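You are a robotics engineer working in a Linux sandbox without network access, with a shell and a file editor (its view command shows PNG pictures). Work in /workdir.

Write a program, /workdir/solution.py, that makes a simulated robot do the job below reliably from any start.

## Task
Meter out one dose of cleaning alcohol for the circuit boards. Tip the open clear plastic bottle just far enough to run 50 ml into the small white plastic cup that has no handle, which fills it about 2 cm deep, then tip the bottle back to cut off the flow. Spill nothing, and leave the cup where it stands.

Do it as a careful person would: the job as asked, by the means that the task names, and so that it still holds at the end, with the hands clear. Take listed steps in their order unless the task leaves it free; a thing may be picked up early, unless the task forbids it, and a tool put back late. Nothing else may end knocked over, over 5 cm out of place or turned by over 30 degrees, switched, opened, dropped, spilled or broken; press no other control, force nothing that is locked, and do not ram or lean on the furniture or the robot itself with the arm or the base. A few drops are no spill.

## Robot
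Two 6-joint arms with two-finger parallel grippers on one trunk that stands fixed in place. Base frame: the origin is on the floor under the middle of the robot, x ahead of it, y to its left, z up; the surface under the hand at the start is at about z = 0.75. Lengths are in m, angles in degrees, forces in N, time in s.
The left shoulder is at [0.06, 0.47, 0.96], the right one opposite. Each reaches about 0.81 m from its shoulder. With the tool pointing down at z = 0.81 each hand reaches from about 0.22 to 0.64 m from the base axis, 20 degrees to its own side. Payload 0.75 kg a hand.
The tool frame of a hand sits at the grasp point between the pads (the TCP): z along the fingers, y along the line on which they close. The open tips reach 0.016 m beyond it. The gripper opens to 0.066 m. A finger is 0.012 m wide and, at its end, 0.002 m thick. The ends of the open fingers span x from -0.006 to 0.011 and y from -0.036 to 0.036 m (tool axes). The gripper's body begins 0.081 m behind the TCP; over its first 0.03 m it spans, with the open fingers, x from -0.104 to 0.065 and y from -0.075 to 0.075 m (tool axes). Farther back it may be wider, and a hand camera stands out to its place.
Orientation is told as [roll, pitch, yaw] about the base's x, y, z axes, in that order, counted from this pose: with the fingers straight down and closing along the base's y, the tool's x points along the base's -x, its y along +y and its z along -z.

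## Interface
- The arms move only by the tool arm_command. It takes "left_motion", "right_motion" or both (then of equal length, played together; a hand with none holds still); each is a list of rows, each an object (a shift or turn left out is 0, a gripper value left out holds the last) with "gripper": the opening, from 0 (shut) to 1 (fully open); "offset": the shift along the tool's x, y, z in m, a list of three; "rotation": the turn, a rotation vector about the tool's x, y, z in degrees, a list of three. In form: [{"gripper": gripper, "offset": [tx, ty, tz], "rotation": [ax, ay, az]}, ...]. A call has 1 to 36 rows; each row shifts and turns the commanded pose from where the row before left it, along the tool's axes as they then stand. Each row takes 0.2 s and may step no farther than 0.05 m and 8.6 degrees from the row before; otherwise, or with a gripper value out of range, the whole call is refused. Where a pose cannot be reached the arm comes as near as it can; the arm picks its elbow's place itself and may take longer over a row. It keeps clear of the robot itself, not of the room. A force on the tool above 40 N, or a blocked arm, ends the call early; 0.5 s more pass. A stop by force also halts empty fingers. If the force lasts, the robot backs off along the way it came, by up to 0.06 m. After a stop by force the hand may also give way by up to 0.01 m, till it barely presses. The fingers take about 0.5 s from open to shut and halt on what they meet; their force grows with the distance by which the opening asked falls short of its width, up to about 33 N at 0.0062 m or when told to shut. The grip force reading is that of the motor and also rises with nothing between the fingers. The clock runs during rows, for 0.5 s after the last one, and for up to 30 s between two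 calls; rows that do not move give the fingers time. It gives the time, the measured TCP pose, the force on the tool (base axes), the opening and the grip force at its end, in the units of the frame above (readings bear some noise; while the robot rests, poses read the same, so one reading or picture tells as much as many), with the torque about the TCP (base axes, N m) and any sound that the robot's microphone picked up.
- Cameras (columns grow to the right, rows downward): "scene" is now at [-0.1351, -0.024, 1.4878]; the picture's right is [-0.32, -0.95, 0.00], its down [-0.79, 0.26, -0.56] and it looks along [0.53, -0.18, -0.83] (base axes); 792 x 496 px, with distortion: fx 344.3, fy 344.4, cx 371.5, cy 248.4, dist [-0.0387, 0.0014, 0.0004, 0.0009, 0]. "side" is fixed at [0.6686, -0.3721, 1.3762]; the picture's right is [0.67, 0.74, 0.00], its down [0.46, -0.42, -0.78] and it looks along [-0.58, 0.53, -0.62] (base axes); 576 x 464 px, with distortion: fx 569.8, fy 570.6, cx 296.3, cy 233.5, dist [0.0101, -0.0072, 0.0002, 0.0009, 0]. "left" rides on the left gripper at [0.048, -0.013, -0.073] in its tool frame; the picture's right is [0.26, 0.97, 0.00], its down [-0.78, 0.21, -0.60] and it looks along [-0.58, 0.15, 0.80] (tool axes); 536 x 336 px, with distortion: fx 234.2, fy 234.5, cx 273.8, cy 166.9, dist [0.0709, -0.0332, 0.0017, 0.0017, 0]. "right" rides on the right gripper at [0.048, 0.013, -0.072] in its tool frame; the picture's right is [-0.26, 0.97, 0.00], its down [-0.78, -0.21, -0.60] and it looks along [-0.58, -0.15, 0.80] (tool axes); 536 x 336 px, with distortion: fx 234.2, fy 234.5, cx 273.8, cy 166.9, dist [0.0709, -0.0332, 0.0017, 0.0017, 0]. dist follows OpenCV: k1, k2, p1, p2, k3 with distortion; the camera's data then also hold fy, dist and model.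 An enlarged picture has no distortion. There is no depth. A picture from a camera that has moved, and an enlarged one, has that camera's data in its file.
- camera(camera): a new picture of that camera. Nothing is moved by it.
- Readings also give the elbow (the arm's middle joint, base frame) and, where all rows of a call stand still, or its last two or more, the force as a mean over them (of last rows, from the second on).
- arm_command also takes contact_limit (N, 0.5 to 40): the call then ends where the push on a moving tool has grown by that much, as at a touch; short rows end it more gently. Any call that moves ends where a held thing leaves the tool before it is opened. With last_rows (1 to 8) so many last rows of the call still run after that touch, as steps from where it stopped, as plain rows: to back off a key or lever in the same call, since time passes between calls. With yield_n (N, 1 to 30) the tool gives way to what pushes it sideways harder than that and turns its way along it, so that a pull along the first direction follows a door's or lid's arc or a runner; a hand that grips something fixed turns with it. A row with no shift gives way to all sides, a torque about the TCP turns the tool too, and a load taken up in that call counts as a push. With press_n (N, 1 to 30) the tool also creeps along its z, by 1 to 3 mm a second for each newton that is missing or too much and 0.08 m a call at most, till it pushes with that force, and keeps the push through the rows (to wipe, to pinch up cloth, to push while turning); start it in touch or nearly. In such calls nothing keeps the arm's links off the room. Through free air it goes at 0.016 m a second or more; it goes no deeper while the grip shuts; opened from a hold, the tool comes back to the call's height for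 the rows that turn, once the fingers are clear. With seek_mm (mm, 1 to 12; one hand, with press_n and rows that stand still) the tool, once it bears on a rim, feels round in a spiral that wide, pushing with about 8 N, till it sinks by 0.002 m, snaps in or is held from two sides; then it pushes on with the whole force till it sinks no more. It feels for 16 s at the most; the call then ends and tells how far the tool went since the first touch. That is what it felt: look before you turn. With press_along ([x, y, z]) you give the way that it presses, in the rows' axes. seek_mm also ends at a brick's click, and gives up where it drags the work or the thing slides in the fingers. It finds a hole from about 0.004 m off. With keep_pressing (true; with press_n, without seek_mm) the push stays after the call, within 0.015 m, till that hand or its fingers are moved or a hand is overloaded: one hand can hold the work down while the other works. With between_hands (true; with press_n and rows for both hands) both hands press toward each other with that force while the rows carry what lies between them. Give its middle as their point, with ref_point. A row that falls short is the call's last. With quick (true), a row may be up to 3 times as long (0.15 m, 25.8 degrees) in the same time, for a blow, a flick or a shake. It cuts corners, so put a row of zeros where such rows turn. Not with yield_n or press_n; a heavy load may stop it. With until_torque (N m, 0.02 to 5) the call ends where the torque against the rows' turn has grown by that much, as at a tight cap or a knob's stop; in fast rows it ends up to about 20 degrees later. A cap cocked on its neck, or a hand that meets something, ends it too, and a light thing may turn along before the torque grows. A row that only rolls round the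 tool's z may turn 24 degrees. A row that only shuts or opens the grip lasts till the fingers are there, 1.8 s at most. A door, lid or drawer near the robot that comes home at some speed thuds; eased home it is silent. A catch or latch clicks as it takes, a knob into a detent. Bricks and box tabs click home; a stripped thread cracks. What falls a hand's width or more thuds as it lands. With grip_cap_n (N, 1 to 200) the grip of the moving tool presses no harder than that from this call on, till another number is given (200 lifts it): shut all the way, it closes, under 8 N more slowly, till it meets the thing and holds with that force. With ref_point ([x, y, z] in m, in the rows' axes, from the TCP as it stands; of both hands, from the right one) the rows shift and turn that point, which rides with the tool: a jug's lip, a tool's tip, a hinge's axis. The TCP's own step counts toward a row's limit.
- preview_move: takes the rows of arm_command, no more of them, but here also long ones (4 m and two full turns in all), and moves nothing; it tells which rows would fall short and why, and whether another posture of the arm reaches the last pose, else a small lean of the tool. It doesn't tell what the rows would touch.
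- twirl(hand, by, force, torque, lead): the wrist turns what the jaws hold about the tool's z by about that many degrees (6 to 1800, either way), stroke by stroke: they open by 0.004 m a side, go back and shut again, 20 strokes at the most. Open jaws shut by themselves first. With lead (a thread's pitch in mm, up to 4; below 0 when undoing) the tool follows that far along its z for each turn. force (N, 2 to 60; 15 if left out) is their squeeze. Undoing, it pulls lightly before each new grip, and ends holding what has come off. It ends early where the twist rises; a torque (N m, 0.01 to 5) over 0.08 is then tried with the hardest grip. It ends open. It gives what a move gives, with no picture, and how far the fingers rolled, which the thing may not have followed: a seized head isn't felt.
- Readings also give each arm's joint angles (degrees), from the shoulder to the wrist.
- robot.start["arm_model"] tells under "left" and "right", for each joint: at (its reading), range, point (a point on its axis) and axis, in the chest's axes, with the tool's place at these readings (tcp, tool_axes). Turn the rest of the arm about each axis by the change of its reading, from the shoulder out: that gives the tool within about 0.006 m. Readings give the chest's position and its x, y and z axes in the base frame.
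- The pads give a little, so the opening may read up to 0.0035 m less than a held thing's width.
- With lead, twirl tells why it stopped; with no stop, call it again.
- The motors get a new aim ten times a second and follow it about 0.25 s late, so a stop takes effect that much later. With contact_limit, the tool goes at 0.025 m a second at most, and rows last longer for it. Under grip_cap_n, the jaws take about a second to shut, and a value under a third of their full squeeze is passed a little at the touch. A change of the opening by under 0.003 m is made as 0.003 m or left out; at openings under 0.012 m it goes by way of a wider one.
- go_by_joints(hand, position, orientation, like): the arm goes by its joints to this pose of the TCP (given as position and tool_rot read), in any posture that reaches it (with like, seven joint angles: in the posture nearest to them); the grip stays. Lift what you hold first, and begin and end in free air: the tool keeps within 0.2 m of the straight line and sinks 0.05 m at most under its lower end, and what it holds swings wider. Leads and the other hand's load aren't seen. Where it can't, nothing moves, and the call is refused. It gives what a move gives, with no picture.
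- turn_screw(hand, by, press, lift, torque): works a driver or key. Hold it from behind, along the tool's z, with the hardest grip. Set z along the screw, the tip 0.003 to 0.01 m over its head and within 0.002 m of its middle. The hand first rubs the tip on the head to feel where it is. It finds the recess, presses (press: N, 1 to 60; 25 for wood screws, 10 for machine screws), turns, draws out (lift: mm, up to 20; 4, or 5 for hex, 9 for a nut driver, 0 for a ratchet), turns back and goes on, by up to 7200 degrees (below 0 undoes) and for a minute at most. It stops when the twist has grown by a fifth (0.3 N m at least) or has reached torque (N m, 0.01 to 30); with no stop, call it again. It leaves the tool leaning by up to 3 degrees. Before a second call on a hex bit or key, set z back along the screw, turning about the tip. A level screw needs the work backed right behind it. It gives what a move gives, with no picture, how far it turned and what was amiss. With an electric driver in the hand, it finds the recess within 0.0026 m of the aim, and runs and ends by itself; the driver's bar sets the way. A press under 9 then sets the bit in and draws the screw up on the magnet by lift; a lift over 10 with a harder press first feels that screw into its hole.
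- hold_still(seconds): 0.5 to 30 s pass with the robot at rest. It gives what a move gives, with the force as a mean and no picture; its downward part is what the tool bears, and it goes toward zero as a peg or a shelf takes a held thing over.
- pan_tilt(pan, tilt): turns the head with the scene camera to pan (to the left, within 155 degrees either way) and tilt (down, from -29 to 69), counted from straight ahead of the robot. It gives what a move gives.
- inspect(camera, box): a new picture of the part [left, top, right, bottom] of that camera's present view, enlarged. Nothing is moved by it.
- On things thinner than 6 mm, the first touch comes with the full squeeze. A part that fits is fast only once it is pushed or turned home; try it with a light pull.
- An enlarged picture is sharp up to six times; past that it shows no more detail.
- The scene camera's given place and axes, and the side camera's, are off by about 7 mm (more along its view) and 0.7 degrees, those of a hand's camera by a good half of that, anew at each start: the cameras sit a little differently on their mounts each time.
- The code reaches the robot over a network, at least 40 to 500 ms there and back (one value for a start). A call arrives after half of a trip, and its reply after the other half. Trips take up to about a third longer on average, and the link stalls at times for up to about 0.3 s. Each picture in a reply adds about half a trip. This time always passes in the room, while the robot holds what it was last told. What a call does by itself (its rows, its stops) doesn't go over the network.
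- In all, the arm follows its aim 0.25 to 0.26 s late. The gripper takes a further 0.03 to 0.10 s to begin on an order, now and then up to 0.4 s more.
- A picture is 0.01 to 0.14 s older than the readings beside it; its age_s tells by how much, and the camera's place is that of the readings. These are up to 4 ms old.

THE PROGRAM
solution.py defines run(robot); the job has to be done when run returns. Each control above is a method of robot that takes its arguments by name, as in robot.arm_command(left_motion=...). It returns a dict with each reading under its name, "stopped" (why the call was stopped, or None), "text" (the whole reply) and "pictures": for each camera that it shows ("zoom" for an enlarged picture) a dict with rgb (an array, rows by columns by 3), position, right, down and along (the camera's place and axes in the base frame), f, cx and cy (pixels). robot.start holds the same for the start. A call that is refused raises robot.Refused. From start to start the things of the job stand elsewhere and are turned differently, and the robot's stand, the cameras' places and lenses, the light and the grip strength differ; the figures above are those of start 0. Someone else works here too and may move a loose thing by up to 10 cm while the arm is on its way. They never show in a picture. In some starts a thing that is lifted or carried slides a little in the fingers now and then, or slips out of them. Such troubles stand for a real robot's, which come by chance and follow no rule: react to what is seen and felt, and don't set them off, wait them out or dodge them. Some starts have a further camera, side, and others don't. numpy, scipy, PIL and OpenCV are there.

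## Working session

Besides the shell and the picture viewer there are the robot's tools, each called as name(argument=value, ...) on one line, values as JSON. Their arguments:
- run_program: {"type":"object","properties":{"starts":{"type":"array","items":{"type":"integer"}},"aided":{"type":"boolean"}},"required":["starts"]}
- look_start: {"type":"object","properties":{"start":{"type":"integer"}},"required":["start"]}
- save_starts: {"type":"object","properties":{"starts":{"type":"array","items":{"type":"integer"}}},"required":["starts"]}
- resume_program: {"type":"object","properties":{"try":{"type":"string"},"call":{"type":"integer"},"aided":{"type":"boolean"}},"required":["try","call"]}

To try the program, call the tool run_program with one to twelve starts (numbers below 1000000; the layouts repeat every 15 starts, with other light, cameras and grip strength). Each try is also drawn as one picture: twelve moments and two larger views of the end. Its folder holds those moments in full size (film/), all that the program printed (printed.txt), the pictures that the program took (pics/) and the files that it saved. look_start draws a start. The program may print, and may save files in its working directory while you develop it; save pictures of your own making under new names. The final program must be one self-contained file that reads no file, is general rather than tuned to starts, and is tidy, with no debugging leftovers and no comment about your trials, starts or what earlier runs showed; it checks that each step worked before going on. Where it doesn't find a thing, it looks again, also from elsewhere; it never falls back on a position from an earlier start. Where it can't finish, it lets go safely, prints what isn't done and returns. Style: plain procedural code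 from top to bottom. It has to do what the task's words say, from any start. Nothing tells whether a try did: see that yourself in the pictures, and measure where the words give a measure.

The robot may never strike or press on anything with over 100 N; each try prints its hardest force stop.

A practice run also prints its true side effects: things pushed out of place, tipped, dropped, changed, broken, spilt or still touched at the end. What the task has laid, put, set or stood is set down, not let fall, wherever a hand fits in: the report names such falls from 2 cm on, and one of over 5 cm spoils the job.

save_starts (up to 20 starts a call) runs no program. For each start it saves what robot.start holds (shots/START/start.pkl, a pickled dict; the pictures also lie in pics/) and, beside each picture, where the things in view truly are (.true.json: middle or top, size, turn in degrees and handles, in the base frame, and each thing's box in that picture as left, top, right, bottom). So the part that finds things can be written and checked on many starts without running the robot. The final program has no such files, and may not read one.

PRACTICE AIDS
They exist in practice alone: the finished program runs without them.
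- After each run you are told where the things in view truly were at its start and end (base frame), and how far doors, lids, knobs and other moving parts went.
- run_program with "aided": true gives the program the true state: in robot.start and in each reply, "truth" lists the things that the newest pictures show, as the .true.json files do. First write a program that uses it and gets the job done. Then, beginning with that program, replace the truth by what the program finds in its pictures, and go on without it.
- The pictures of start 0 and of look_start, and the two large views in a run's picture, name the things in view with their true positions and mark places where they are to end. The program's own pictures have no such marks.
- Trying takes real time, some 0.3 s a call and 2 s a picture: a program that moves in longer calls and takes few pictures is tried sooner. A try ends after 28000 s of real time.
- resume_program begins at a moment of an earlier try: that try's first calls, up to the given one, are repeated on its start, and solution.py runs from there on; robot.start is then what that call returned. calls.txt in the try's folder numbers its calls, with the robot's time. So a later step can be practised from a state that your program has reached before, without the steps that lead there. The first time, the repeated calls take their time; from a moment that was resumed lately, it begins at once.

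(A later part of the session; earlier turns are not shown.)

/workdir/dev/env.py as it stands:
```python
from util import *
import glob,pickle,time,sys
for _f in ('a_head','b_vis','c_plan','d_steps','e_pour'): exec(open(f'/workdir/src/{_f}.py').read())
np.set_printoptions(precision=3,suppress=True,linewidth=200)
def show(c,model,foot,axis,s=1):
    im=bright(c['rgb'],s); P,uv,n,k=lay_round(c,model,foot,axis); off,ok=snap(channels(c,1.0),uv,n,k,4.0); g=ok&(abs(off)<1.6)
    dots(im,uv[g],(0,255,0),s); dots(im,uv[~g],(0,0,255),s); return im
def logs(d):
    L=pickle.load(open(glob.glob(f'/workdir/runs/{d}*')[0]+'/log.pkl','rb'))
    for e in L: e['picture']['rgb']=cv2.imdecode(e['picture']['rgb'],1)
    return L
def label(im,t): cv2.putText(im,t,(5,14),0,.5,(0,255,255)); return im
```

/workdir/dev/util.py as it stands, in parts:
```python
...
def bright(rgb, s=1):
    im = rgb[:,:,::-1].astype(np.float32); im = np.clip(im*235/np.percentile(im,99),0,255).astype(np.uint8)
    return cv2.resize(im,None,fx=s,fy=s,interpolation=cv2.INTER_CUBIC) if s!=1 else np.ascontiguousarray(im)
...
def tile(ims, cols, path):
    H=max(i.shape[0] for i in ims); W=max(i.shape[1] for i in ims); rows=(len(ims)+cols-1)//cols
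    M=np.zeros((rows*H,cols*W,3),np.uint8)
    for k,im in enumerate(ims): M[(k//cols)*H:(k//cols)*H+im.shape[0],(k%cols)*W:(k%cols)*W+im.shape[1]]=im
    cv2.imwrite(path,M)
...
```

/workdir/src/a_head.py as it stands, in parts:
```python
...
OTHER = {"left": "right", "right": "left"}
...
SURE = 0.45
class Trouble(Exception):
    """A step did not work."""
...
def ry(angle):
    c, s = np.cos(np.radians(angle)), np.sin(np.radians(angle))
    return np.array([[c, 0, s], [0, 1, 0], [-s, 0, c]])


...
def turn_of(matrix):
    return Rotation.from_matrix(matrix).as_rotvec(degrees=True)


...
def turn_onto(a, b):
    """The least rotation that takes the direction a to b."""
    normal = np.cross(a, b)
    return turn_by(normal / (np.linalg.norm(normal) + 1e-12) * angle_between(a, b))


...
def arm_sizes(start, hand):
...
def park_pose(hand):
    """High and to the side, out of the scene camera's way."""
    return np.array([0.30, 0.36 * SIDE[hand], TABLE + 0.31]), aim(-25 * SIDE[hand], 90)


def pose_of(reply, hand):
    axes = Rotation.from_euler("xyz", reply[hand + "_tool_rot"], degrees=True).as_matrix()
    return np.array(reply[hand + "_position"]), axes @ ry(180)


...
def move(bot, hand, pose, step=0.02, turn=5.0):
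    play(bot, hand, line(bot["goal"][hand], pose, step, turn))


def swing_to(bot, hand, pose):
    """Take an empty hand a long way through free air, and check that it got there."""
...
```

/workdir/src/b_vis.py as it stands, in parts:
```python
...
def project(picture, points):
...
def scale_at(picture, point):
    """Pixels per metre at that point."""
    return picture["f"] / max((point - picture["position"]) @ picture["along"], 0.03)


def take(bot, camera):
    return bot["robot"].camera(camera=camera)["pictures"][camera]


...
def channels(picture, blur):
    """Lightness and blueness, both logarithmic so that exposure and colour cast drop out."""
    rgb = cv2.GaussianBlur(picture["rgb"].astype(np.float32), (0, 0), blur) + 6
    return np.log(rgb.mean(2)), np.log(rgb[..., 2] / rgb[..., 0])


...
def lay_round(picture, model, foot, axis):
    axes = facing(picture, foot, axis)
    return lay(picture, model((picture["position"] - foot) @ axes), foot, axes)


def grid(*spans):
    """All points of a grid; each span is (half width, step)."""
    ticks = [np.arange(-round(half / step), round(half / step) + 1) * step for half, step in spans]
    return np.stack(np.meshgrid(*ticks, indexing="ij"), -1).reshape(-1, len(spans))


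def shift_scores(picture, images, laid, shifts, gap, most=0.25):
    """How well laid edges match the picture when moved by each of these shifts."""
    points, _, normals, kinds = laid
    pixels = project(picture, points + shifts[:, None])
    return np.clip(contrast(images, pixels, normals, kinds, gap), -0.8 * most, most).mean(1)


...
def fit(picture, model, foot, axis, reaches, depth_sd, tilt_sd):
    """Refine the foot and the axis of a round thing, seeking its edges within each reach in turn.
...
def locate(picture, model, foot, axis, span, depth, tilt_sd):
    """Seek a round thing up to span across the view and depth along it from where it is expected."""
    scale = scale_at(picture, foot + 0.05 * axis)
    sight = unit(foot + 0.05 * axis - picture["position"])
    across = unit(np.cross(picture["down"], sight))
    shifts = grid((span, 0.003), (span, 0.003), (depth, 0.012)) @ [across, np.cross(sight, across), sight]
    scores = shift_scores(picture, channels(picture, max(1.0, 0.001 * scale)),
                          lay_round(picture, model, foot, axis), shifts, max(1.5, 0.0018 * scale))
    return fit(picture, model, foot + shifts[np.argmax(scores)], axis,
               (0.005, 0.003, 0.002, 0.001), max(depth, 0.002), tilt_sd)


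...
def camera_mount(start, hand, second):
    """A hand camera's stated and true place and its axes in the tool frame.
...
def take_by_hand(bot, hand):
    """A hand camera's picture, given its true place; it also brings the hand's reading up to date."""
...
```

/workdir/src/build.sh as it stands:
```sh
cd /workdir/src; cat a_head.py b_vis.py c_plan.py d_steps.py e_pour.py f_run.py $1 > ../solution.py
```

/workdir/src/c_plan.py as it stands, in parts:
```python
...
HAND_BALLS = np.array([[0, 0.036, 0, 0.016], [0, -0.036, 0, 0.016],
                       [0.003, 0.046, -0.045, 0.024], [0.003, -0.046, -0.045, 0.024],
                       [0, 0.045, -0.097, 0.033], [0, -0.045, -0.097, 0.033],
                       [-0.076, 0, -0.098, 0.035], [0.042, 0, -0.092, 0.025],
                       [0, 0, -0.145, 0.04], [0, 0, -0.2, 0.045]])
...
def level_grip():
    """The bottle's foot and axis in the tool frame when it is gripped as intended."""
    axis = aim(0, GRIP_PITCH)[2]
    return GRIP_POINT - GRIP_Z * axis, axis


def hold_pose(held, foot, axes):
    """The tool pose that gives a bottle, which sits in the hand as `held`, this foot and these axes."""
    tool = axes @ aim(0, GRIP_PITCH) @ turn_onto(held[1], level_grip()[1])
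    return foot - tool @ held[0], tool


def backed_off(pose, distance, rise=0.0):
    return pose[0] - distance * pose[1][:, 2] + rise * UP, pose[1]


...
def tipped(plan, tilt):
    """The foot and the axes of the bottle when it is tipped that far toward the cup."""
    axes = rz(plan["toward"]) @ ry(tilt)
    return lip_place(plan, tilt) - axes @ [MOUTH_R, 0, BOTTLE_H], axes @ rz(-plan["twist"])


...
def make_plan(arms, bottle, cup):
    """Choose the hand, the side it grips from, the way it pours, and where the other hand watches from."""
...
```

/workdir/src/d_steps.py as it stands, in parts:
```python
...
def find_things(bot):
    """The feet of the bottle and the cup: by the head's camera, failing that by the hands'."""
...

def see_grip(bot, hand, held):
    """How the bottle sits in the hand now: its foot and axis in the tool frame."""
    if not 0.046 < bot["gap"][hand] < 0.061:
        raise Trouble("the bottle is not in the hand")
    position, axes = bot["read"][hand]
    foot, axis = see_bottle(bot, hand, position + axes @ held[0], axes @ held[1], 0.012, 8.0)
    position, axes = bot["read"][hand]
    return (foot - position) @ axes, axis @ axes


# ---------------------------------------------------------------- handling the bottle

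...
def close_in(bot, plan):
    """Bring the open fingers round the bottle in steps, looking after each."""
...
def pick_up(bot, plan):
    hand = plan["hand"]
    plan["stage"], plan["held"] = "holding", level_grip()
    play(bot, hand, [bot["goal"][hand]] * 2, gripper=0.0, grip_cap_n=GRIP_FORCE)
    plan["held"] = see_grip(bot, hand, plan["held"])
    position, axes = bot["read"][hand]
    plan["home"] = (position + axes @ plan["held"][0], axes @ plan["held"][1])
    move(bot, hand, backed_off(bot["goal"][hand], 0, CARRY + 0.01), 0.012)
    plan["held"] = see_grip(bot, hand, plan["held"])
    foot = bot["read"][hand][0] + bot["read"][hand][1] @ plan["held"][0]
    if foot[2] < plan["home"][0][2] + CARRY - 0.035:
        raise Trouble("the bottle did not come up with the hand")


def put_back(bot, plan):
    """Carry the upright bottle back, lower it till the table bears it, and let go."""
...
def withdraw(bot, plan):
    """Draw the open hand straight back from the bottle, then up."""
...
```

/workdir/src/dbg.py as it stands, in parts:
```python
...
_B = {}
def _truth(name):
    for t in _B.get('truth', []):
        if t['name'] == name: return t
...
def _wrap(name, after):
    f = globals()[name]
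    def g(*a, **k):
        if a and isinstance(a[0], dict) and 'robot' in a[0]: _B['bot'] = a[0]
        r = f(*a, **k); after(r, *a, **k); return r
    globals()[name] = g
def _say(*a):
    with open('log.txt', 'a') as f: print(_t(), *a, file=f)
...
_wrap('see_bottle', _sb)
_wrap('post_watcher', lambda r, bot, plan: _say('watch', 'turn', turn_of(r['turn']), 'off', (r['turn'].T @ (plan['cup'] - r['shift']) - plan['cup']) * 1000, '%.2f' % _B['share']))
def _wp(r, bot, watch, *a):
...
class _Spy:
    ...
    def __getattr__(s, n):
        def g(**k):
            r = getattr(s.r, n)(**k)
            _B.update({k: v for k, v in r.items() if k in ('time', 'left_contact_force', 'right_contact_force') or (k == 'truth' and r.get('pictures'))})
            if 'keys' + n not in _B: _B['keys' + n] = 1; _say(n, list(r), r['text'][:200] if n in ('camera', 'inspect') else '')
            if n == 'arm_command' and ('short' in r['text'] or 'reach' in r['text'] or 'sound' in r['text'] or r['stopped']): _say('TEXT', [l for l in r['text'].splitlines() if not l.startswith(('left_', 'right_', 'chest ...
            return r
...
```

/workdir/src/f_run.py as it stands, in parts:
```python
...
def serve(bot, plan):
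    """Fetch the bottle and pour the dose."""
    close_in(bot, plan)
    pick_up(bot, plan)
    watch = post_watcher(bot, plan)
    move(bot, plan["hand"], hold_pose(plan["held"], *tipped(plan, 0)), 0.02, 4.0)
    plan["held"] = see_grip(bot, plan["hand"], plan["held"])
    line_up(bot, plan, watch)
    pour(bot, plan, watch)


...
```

View /tmp/m.png

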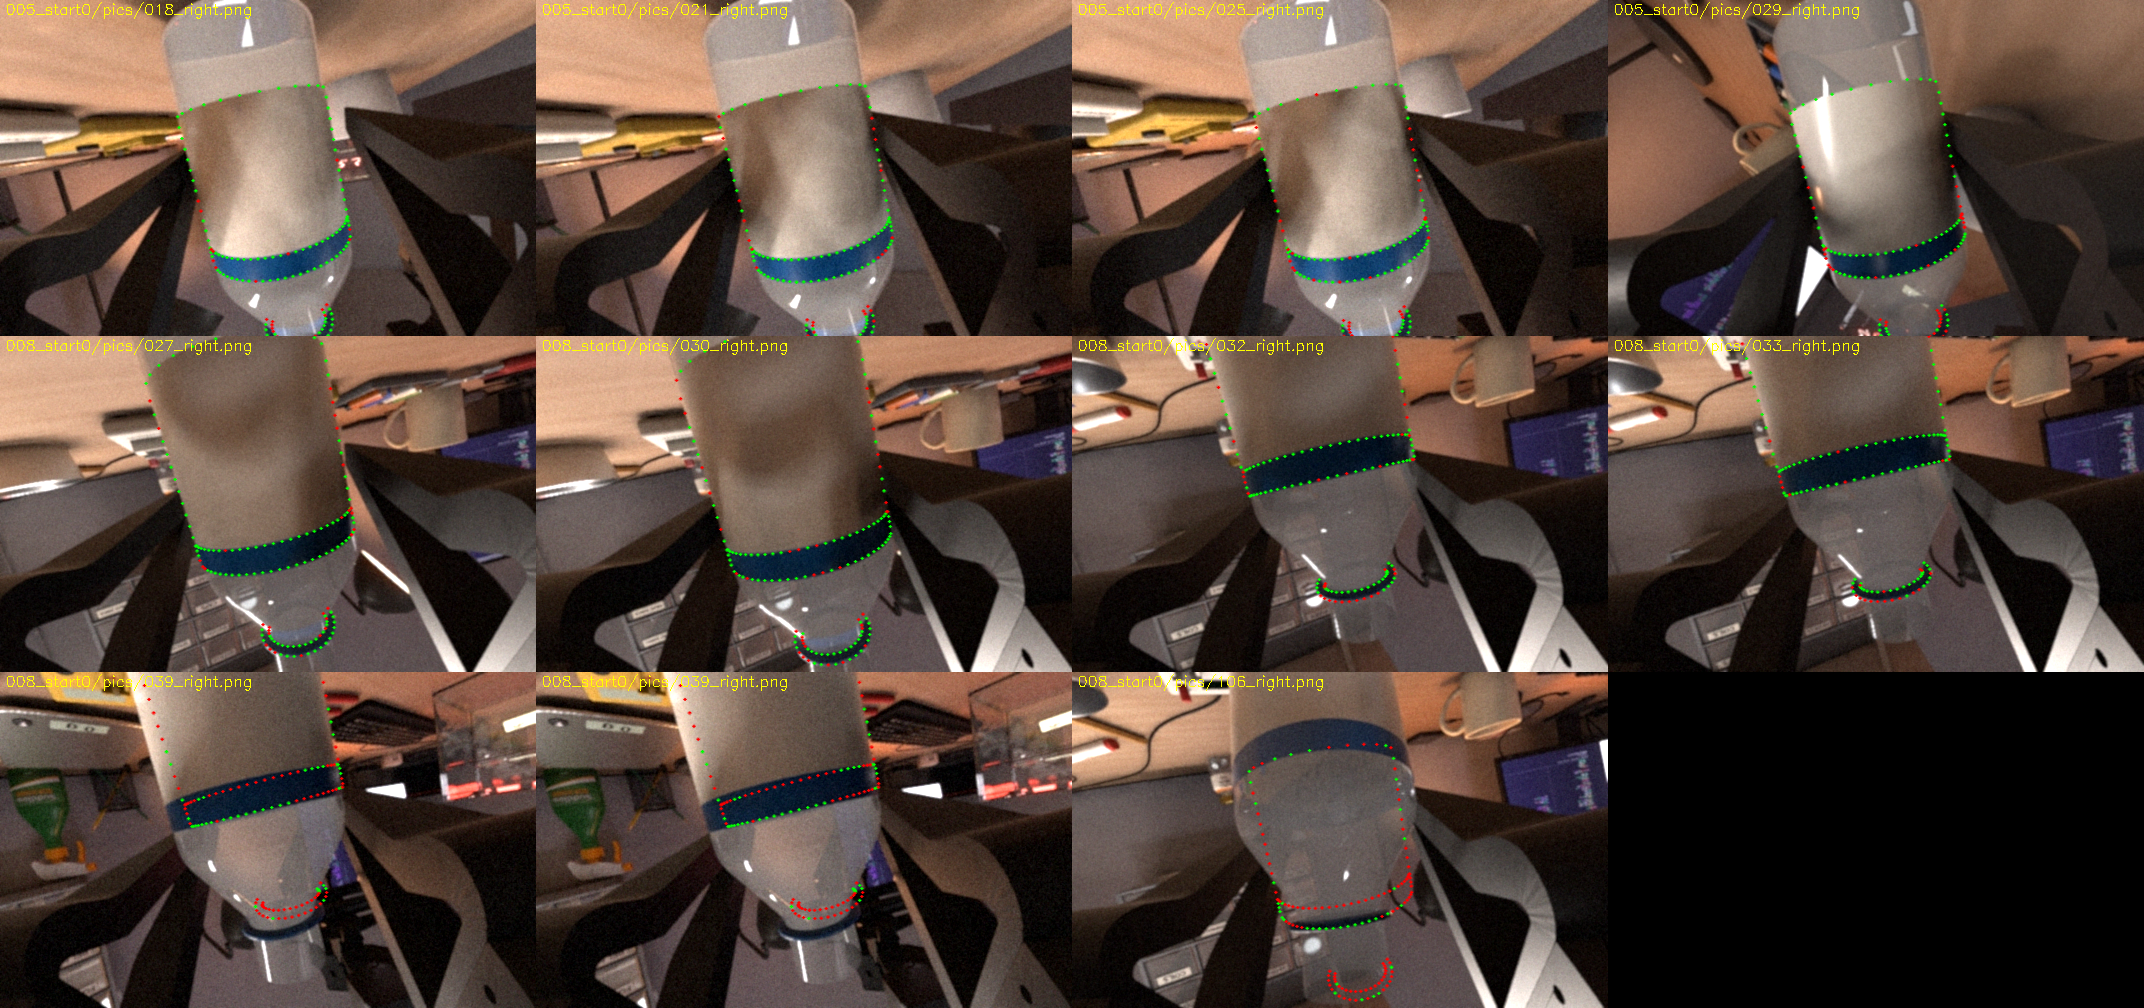

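```bash
cd /workdir/src; python3 - <<'E'
s=open('b_vis.py').read()
s=s.replace("shifts = grid((span, 0.003), (span, 0.003), (depth, 0.012)) @ [across, np.cross(sight, across), sight]",
"steps = grid((span, 0.003), (span, 0.003), (depth, 0.05 * picture[\"f\"] / scale))\n    shifts = steps @ [across, np.cross(sight, across), sight]")
open('b_vis.py','w').write(s)
s=open('d_steps.py').read()
a=s.index('def see_grip'); b=s.index('# ---------------------------------------------------------------- handling')
s=s[:a]+'''def see_grip(bot, hand):
    """How the bottle sits in the hand: its foot and axis in the tool frame.

    Between the pads it can slide along its axis and pivot about the line on which they close.
    """
    if not 0.044 < bot["gap"][hand] < 0.061:
        raise Trouble("the bottle is not in the hand")
    for _ in range(2):
        picture, (position, axes) = take_by_hand(bot, hand), bot["read"][hand]
        images, guesses = channels(picture, 2.0), []
        for pivot in range(-20, 21, 4):
            foot, axis = (axes @ ry(pivot) @ part for part in level_grip())
            shifts = grid((0.044, 0.002), (0.012, 0.003)) @ [axis, np.cross(axis, axes[:, 1])]
            scores = shift_scores(picture, images, lay_round(picture, bottle_edges, position + foot, axis), shifts, 3.5)
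            guesses.append((scores.max(), position + foot + shifts[np.argmax(scores)], axis))
        _, foot, axis = max(guesses, key=lambda guess: guess[0])
        foot, axis, share = fit(picture, bottle_edges, foot, axis, (0.003, 0.002, 0.001), 0.01, 5.0)
        if share > SURE:
            return (foot - position) @ axes, axis @ axes
    raise Trouble("the bottle can't be made out in the hand")


'''+s[b:]
s=s.replace('see_grip(bot, hand, plan["held"])','see_grip(bot, hand)')
open('d_steps.py','w').write(s)
s=open('f_run.py').read().replace('see_grip(bot, plan["hand"], plan["held"])','see_grip(bot, plan["hand"])'); open('f_run.py','w').write(s)
s=open('dbg.py').read()
s=s.replace("_wrap('post_watcher'","""def _sg(r, bot, hand):
    t = _truth('alcohol bottle'); f, a = r
    _say('grip z %.1f' % (-f @ a * 1000), (f - a * (f @ a)) * 1000, turn_of(turn_onto(level_grip()[1], a)), '%.2f' % _B['share'], 'gap', bot['gap'][hand], _B[hand + '_grip_force'], t and (t['centre'], t['tilt']))
_wrap('see_grip', _sg)
_wrap('post_watcher'""").replace("'right_contact_force')","'right_contact_force', 'left_grip_force', 'right_grip_force')").replace("            if 'keys' + n not in _B: _B['keys' + n] = 1; _say(n, list(r), r['text'][:200] if n in ('camera', 'inspect') else '')\n","")
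open('dbg.py','w').write(s)
E
cat > x_grip.py <<'E'
def run(robot):
    global GRIP_Z, GRIP_POINT, GRIP_FORCE
    start = robot.start
    bot = {"robot": robot, "mount": {}, "gap": {}, "arm": {hand: arm_sizes(start, hand) for hand in OTHER},
           "read": {hand: pose_of(start, hand) for hand in OTHER}, "goal": {hand: pose_of(start, hand) for hand in OTHER}}
    for hand in OTHER:
        swing_to(bot, hand, park_pose(hand))
        bot["mount"][hand] = camera_mount(start, hand, take(bot, hand))
    plan = make_plan(bot["arm"], *find_things(bot))
    plan.update(stage="clear", tilt=0.0, shift=np.zeros(3), turn=np.zeros(3), poured=0.0)
    for GRIP_Z, d, GRIP_FORCE in ((0.055, 0.003, 20), (0.055, -0.006, 25), (0.055, 0.003, 33), (0.068, -0.003, 25)):
        GRIP_POINT = np.array([0.004, 0, d]); _say('TRY', GRIP_Z, d, GRIP_FORCE)
        close_in(bot, plan); pick_up(bot, plan)
        move(bot, plan["hand"], backed_off(bot["goal"][plan["hand"]], 0, 0.03)); see_grip(bot, plan["hand"])
        put_back(bot, plan); withdraw(bot, plan)
E
cat a_head.py b_vis.py c_plan.py d_steps.py e_pour.py f_run.py x_grip.py dbg.py > ../solution.py
cd ../dev; cat > h2.py <<'E'
exec(open("env.py").read())
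L=logs('008'); ims=[]
for k in (0,1,4,5):
    e=L[k]; c=e['picture']; p=e['plan']; foot,axes=tipped(p,p['tilt']); f,a,s=locate(c,bottle_edges,foot,axes[:,2],0.03,0.024,5.0)
    if k>1: f,a=foot,axes[:,2]
    pose=hold_pose(p['held'],f,turn_onto(axes[:,2],a)@axes); im=bright(np.clip(c['rgb'].astype(float)**0.6*9,0,255).astype(np.uint8),2)
    for b in HAND_BALLS:
        X=pose[0]+pose[1]@b[:3]; u,v=project(c,X)*2; cv2.circle(im,(int(u),int(v)),int(2*b[3]*scale_at(c,X)),(0,255,0),1)
    ims.append(im)
tile(ims,2,'/tmp/m.png')
E
python3 h2.py
```

```text
(no output)
```

View /tmp/m.png

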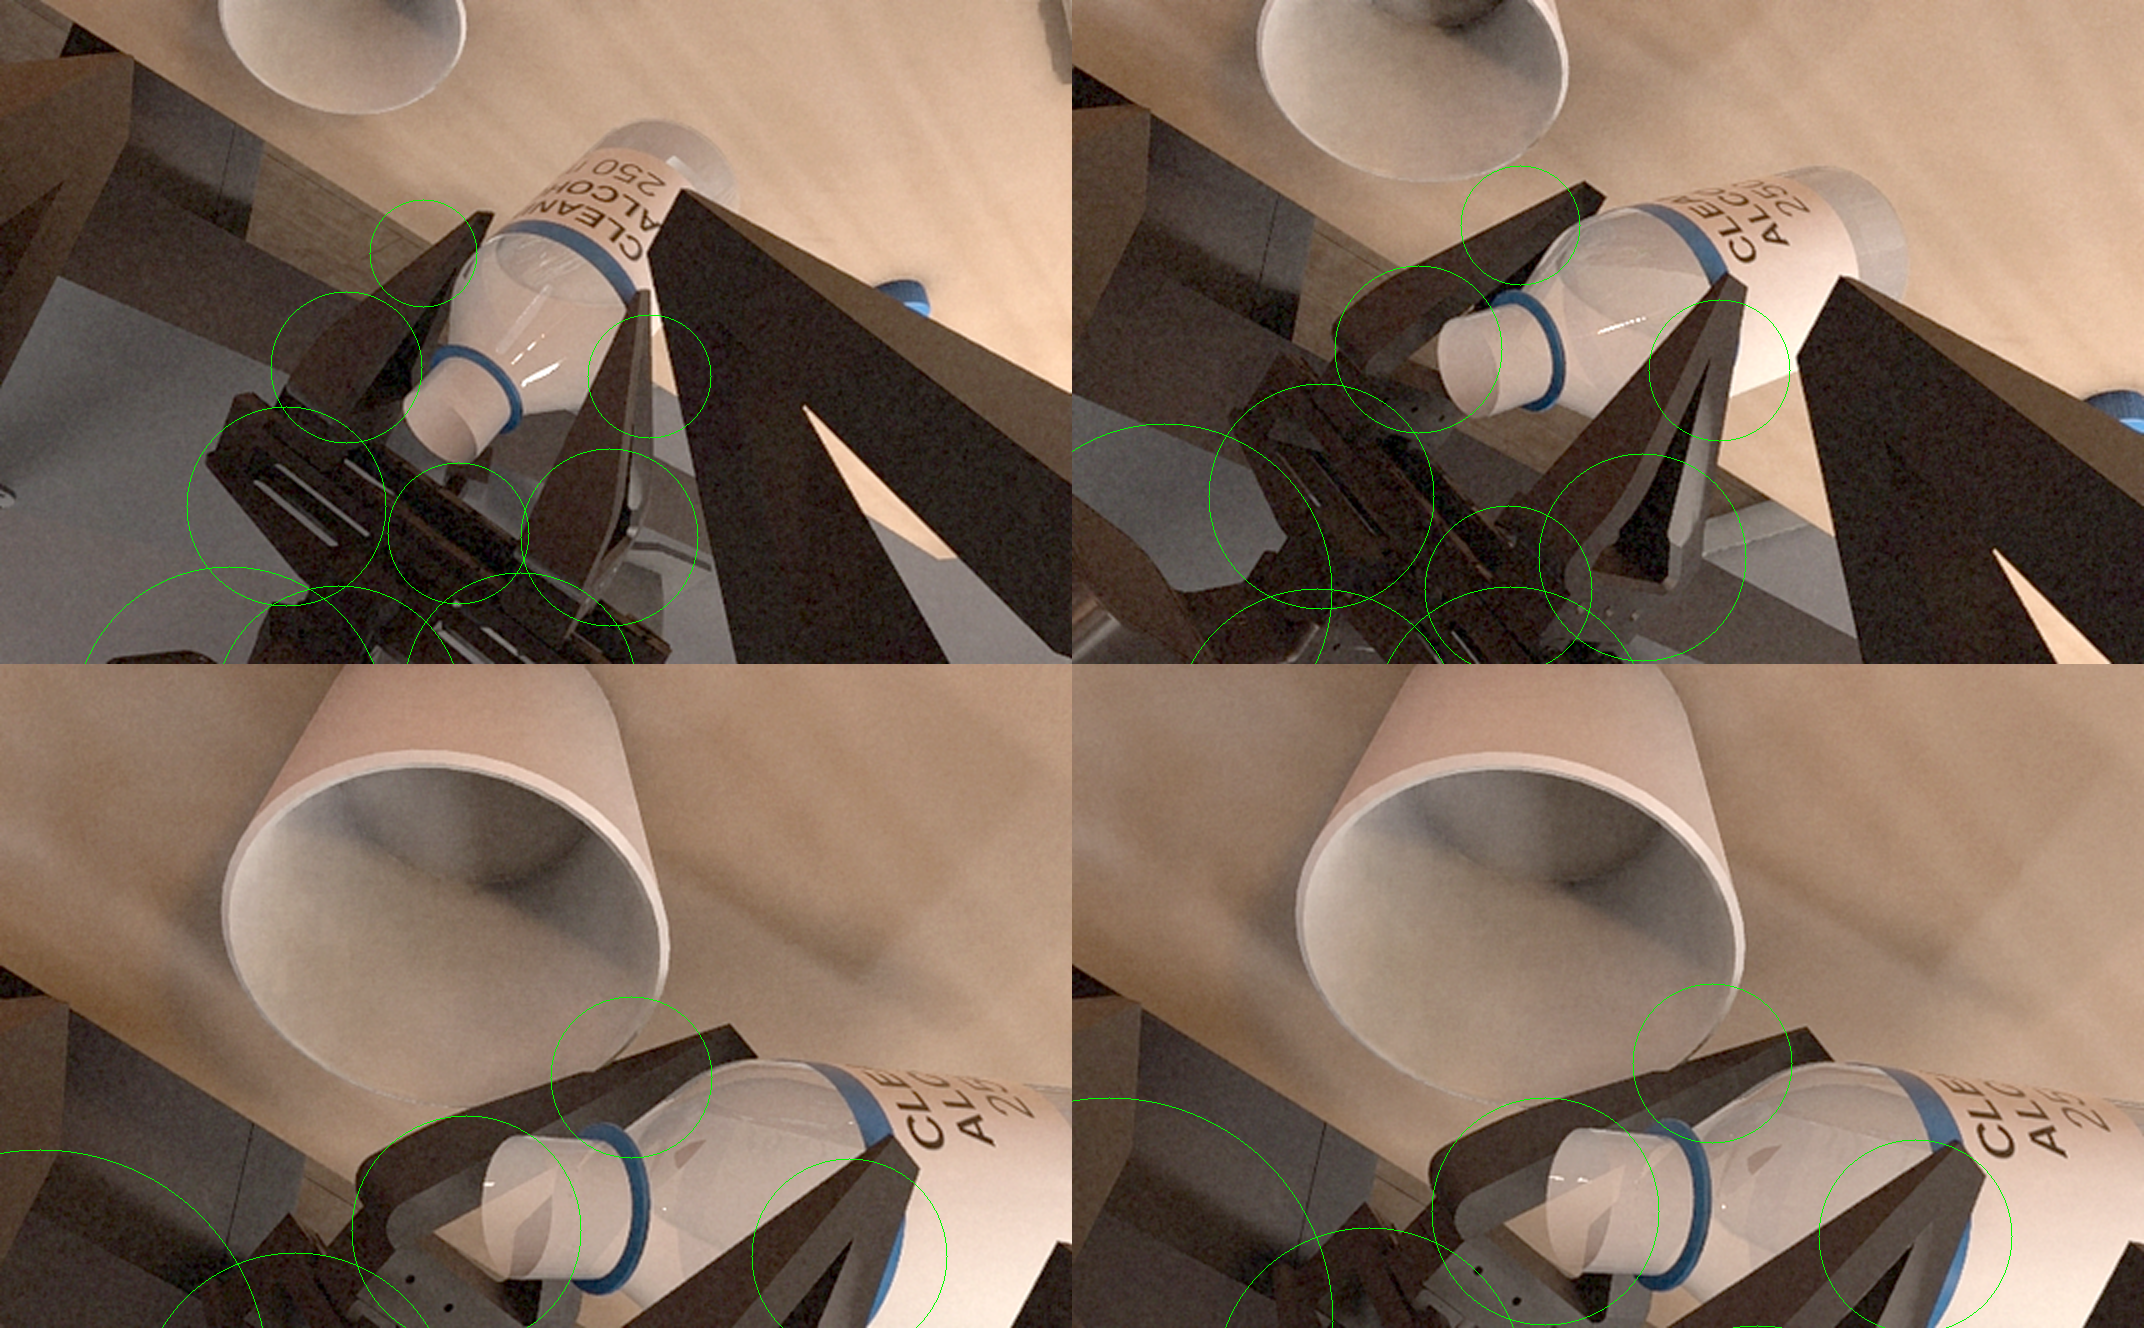

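run_program(starts=[0,1], aided=true)

```text
start 0: the program crashed; ended at 59 s after 54 calls; force stops 0; side effects: alcohol is still touched; picture: runs/009_start0/film.png
truly, at the start (base frame, m): alcohol bottle middle [0.4, -0.102, 0.819], turned 129.0 degrees; weighing cup middle [0.35, 0.078, 0.778], turned 63.0 degrees; lid middle [0.4, -0.3, 0.758], turned -90.0 degrees; tester bay spring contact middle [0.542, -0.006, 0.772], slid to -0.0 (shut 0.0, open 0.002); rechargeable cell middle [0.567, 0.073, 0.761], turned -106.0 degrees; cell charger middle [0.575, -0.135, 0.764], turned -95.0 degrees; rechargeable cell middle [0.575, 0.127, 0.761], turned -104.0 degrees; rechargeable cell middle [0.574, 0.097, 0.761], turned -100.0 degrees; test button middle [0.577, -0.039, 0.769], slid to -0.0 (shut 0.0, open 0.003); cell tray middle [0.576, 0.112, 0.755], turned -101.0 degrees; rechargeable cell middle [0.587, 0.15, 0.761], turned -97.0 degrees; pliers middle [0.55, 0.275, 0.758], turned -76.0 degrees; cell tester middle [0.582, -0.018, 0.764], turned -81.0 degrees; charger switch middle [0.61, -0.172, 0.774], turned to -0.0 degrees (shut 0.0, open 40.0); steel dish middle [0.582, -0.27, 0.766], turned -90.0 degrees; mug middle [0.66, 0.25, 0.797], turned -50.0 degrees
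truly, at the end (base frame, m): alcohol bottle middle [0.41, -0.101, 0.819], turned 131.0 degrees; weighing cup middle [0.35, 0.078, 0.778], turned 63.0 degrees; second charger bay spring contact middle [0.535, -0.158, 0.772], slid to -0.0 (shut 0.0, open 0.002); tester bay spring contact middle [0.542, -0.006, 0.772], slid to -0.0 (shut 0.0, open 0.002); cell charger middle [0.575, -0.135, 0.764], turned -95.0 degrees; cell tester middle [0.582, -0.018, 0.764], turned -81.0 degrees; charger switch middle [0.61, -0.172, 0.774], turned to -0.0 degrees (shut 0.0, open 40.0); rechargeable cell middle [0.567, 0.073, 0.761], turned -106.0 degrees; steel dish middle [0.582, -0.27, 0.766], turned -90.0 degrees; rechargeable cell middle [0.574, 0.097, 0.761], turned -100.0 degrees; cell tray middle [0.576, 0.112, 0.755], turned -101.0 degrees; wide clear box lid middle [0.375, 0.631, 0.928], turned -89.0 degrees; rechargeable cell middle [0.575, 0.127, 0.761], turned -104.0 degrees; kitchen scale tare button middle [0.7, -0.079, 0.769], slid to -0.0 (shut 0.0, open 0.002); rechargeable cell middle [0.587, 0.15, 0.761], turned -97.0 degrees; circuit board middle [0.555, -0.395, 0.762], turned -86.0 degrees
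truly, parts that move: tester bay spring contact slides from 0 (shut) to 2 (open) mm: -0 at the start, -0 to -0 on the way, -0 at the end; test button slides from 0 (shut) to 3 (open) mm: -0 at the start, -0 to -0 on the way, -0 at the end; charger switch turns from 0 (shut) to 40 (open) degrees: -0 at the start, -0 to -0 on the way, -0 at the end; keypad double zero key slides from 0 (shut) to 3 (open) mm: -0 at the start, -0 to -0 on the way, -0 at the end; keypad dot key slides from 0 (shut) to 3 (open) mm: -0 at the start, -0 to -0 on the way, -0 at the end; keypad zero key slides from 0 (shut) to 3 (open) mm: -0 at the start, -0 to -0 on the way, -0 at the end; keypad ok key slides from 0 (shut) to 3 (open) mm: -0 at the start, -0 to -0 on the way, -0 at the end; keypad three key slides from 0 (shut) to 3 (open) mm: -0 at the start, -0 to -0 on the way, -0 at the end
Traceback (most recent call last):
  File "solution.py", line 996, in run
    try: _run(_Spy(robot))
         ~~~~^^^^^^^^^^^^^
  File "solution.py", line 933, in run
    close_in(bot, plan); pick_up(bot, plan)
                         ~~~~~~~^^^^^^^^^^^
  File "solution.py", line 751, in pick_up
    move(bot, hand, backed_off(bot["goal"][hand], 0, CARRY + 0.01), 0.012)
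    ~~~~^^^^^^^^^^^^^^^^^^^^^^^^^^^^^^^^^^^^^^^^^^^^^^^^^^^^^^^^^^^^^^^^^^
  File "solution.py", line 169, in move
    play(bot, hand, line(bot["goal"][hand], pose, step, turn))
    ~~~~^^^^^^^^^^^^^^^^^^^^^^^^^^^^^^^^^^^^^^^^^^^^^^^^^^^^^^
  File "solution.py", line 164, in play
    raise Trouble(f"the {hand} arm was stopped ({reply['stopped']})")
<run_path>.Trouble: the right arm was stopped (stopped in row 9 (right hand): the held thing left the tool; the commanded pose is now the measured one)

start 1: the program ran to its end; ended at 167 s after 128 calls; force stops 0; side effects: none; picture: runs/009_start1/film.png
truly, at the start (base frame, m): alcohol bottle middle [0.298, -0.096, 0.819], turned 33.0 degrees; weighing cup middle [0.377, 0.072, 0.778], turned -98.0 degrees; lid middle [0.4, -0.2, 0.758], turned -90.0 degrees; test button middle [0.577, 0.061, 0.769], slid to -0.0 (shut 0.0, open 0.003); cell charger middle [0.575, -0.035, 0.764], turned -95.0 degrees; rechargeable cell middle [0.567, 0.173, 0.761], turned -106.0 degrees; cell tester middle [0.582, 0.082, 0.764], turned -81.0 degrees; steel dish middle [0.582, -0.17, 0.766], turned -90.0 degrees; rechargeable cell middle [0.574, 0.197, 0.761], turned -100.0 degrees
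truly, at the end (base frame, m): alcohol bottle middle [0.309, -0.096, 0.819], turned 38.0 degrees; weighing cup middle [0.377, 0.072, 0.778], turned -98.0 degrees; lid middle [0.4, -0.2, 0.758], turned -90.0 degrees; cell charger middle [0.575, -0.035, 0.764], turned -95.0 degrees; cell tester middle [0.582, 0.082, 0.764], turned -81.0 degrees; rechargeable cell middle [0.567, 0.173, 0.761], turned -106.0 degrees; charger switch middle [0.61, -0.072, 0.774], turned to -0.0 degrees (shut 0.0, open 40.0); rechargeable cell middle [0.574, 0.197, 0.761], turned -100.0 degrees; cell tray middle [0.576, 0.211, 0.755], turned -101.0 degrees; steel dish middle [0.582, -0.17, 0.766], turned -90.0 degrees; rechargeable cell middle [0.575, 0.226, 0.761], turned -104.0 degrees; circuit board middle [0.555, -0.295, 0.762], turned -86.0 degrees; rechargeable cell middle [0.587, 0.249, 0.761], turned -97.0 degrees; brass wool pot middle [0.545, -0.56, 0.768], turned -90.0 degrees; kitchen scale tare button middle [0.7, 0.021, 0.769], slid to -0.0 (shut 0.0, open 0.002); iron rest middle [0.609, -0.47, 0.778], turned -90.0 degrees
truly, parts that move: test button slides from 0 (shut) to 3 (open) mm: -0 at the start, -0 to -0 on the way, -0 at the end; keypad double zero key slides from 0 (shut) to 3 (open) mm: -0 at the start, -0 to -0 on the way, -0 at the end; keypad dot key slides from 0 (shut) to 3 (open) mm: -0 at the start, -0 to -0 on the way, -0 at the end; keypad ok key slides from 0 (shut) to 3 (open) mm: -0 at the start, -0 to -0 on the way, -0 at the end; keypad three key slides from 0 (shut) to 3 (open) mm: -0 at the start, -0 to -0 on the way, -0 at the end; keypad zero key slides from 0 (shut) to 3 (open) mm: -0 at the start, -0 to -0 on the way, -0 at the end; keypad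 equals key slides from 0 (shut) to 3 (open) mm: -0 at the start, -0 to -0 on the way, -0 at the end; keypad two key slides from 0 (shut) to 3 (open) mm: -0 at the start, -0 to -0 on the way, -0 at the end
```

```bash
cd /workdir; grep -h "TRY\|grip z\|put\|TEXT\|plan\|lens" runs/009_start*/log.txt | cut -c1-200; grep -c bottle runs/009_start*/log.txt
```

```text
  3.4 lens left [-0.4  0.6  2. ]
  7.3 lens right [ 2.4  1.6 -1.6]
  9.0 plan {'hand': 'right', 'azimuth': 20, 'toward': 105, 'twist': 60}
  9.0 TRY 0.055 0.003 20
 28.0 grip z 59.9 [-0.3 -1.1  0.6] [ 0.1 -0.1 -0.2] 0.74 gap 0.0535 18.2 ([0.4, -0.102, 0.819], 0)
 30.9 grip z 59.9 [-0.3 -1.1  0.6] [ 0.1 -0.2 -0.1] 0.73 gap 0.0535 17.5 ([0.4, -0.102, 0.912], 2)
 32.1 grip z 59.9 [-0.3 -1.1  0.6] [ 0.  -0.2 -0.1] 0.69 gap 0.0535 18.0 ([0.399, -0.103, 0.941], 2)
 33.4 grip z 60.0 [-0.3 -1.1  0.5] [ 0.1 -0.1 -0.2] 0.75 gap 0.0535 17.9 ([0.4, -0.096, 0.929], 1)
 39.1 put [ 0.1 -1.8 -1.2] [-0.9  0.1  4.3]
 43.0 TRY 0.055 -0.006 25
 55.0 grip z 55.4 [ 3.2 -0.9 -6.9] [-0.1 -0.   0.1] 0.73 gap 0.051 22.9 ([0.401, -0.105, 0.819], 0)
 58.5 TEXT ["right joints allow a turn about the tool's z of: [30.0, -320.0]", 'stopped in row 9 (right hand): the held thing left the tool; the commanded pose is now the measured one']
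  4.5 lens left [ 2. -4. -3.]
  9.1 lens right [-1.6  0.   0. ]
 11.3 plan {'hand': 'left', 'azimuth': -90, 'toward': -45, 'twist': 30}
 11.3 TRY 0.055 0.003 20
 35.1 grip z 58.9 [-0.1  1.6  0.3] [ 0.2  0.1 -0.4] 0.85 gap 0.0536 18.2 ([0.3, -0.096, 0.819], 1)
 38.5 grip z 59.8 [ 0.4  1.  -0.9] [ 0.3  0.6 -0.6] 0.65 gap 0.0536 18.3 ([0.299, -0.094, 0.904], 2)
 40.3 grip z 59.7 [ 0.3  1.  -0.7] [ 0.2  0.5 -0.4] 0.67 gap 0.0536 18.1 ([0.298, -0.093, 0.932], 3)
 42.0 grip z 59.9 [ 0.4  0.9 -1. ] [ 0.2  0.5 -0.5] 0.63 gap 0.0536 18.3 ([0.303, -0.097, 0.924], 1)
 49.2 put [ 0.9 -0.4 -0.1] [-0.3  1.3  3.5]
 53.2 TRY 0.055 -0.006 25
 70.9 grip z 55.4 [ 3.1  1.3 -6.5] [ 0.1 -0.3 -0.3] 0.80 gap 0.0511 24.6 ([0.303, -0.098, 0.819], 0)
 74.3 grip z 55.5 [ 3.1  1.3 -6.6] [-0.  -0.3  0. ] 0.79 gap 0.0511 24.9 ([0.302, -0.097, 0.903], 2)
 76.1 grip z 55.5 [ 3.1  1.3 -6.6] [ 0.  -0.2 -0.1] 0.82 gap 0.0511 25.3 ([0.302, -0.097, 0.93], 3)
 77.9 grip z 55.5 [ 3.1  1.3 -6.6] [ 0.1 -0.3 -0.2] 0.76 gap 0.0511 24.9 ([0.305, -0.099, 0.925], 1)
 86.8 put [ 1.3 -1.8  0.9] [-0.6 -2.1  8.9]
 90.8 TRY 0.055 0.003 33
110.6 grip z 59.5 [-0.2  1.6  0.5] [ 0.2 -0.2 -0.5] 0.78 gap 0.0536 28.1 ([0.307, -0.1, 0.819], 1)
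114.1 grip z 60.1 [ 0.2  1.2 -0.3] [ 0.3  0.2 -0.6] 0.69 gap 0.0536 28.3 ([0.306, -0.098, 0.903], 3)
115.9 grip z 59.5 [ 0.3  1.7 -0.6] [ 0.2 -0.2 -0.5] 0.76 gap 0.0533 27.7 ([0.306, -0.096, 0.932], 3)
117.7 grip z 59.5 [ 0.3  1.6 -0.6] [ 0.2 -0.2 -0.4] 0.79 gap 0.0532 27.2 ([0.311, -0.101, 0.925], 1)
125.0 put [-0.9  1.2 -1.4] [1.3 0.1 3.7]
129.1 TRY 0.068 -0.003 25
148.3 grip z 70.1 [ 2.2  1.  -4.8] [-0.1 -0.1  0.3] 0.78 gap 0.0517 23.6 ([0.309, -0.098, 0.819], 0)
151.8 grip z 70.1 [ 2.3  1.1 -4.8] [-0.1 -0.2  0.2] 0.78 gap 0.0517 23.8 ([0.307, -0.095, 0.9], 2)
153.7 grip z 70.3 [ 2.4  0.9 -5.1] [-0.1 -0.   0.2] 0.78 gap 0.0517 23.9 ([0.307, -0.095, 0.929], 2)
155.6 grip z 70.1 [ 2.2  1.1 -4.8] [-0.1 -0.2  0.2] 0.80 gap 0.0517 23.9 ([0.311, -0.1, 0.924], 0)
162.9 put [-0.9  1.9 -1.4] [ 1.  -1.3  4.3]
runs/009_start0/log.txt:14
runs/009_start1/log.txt:28
```

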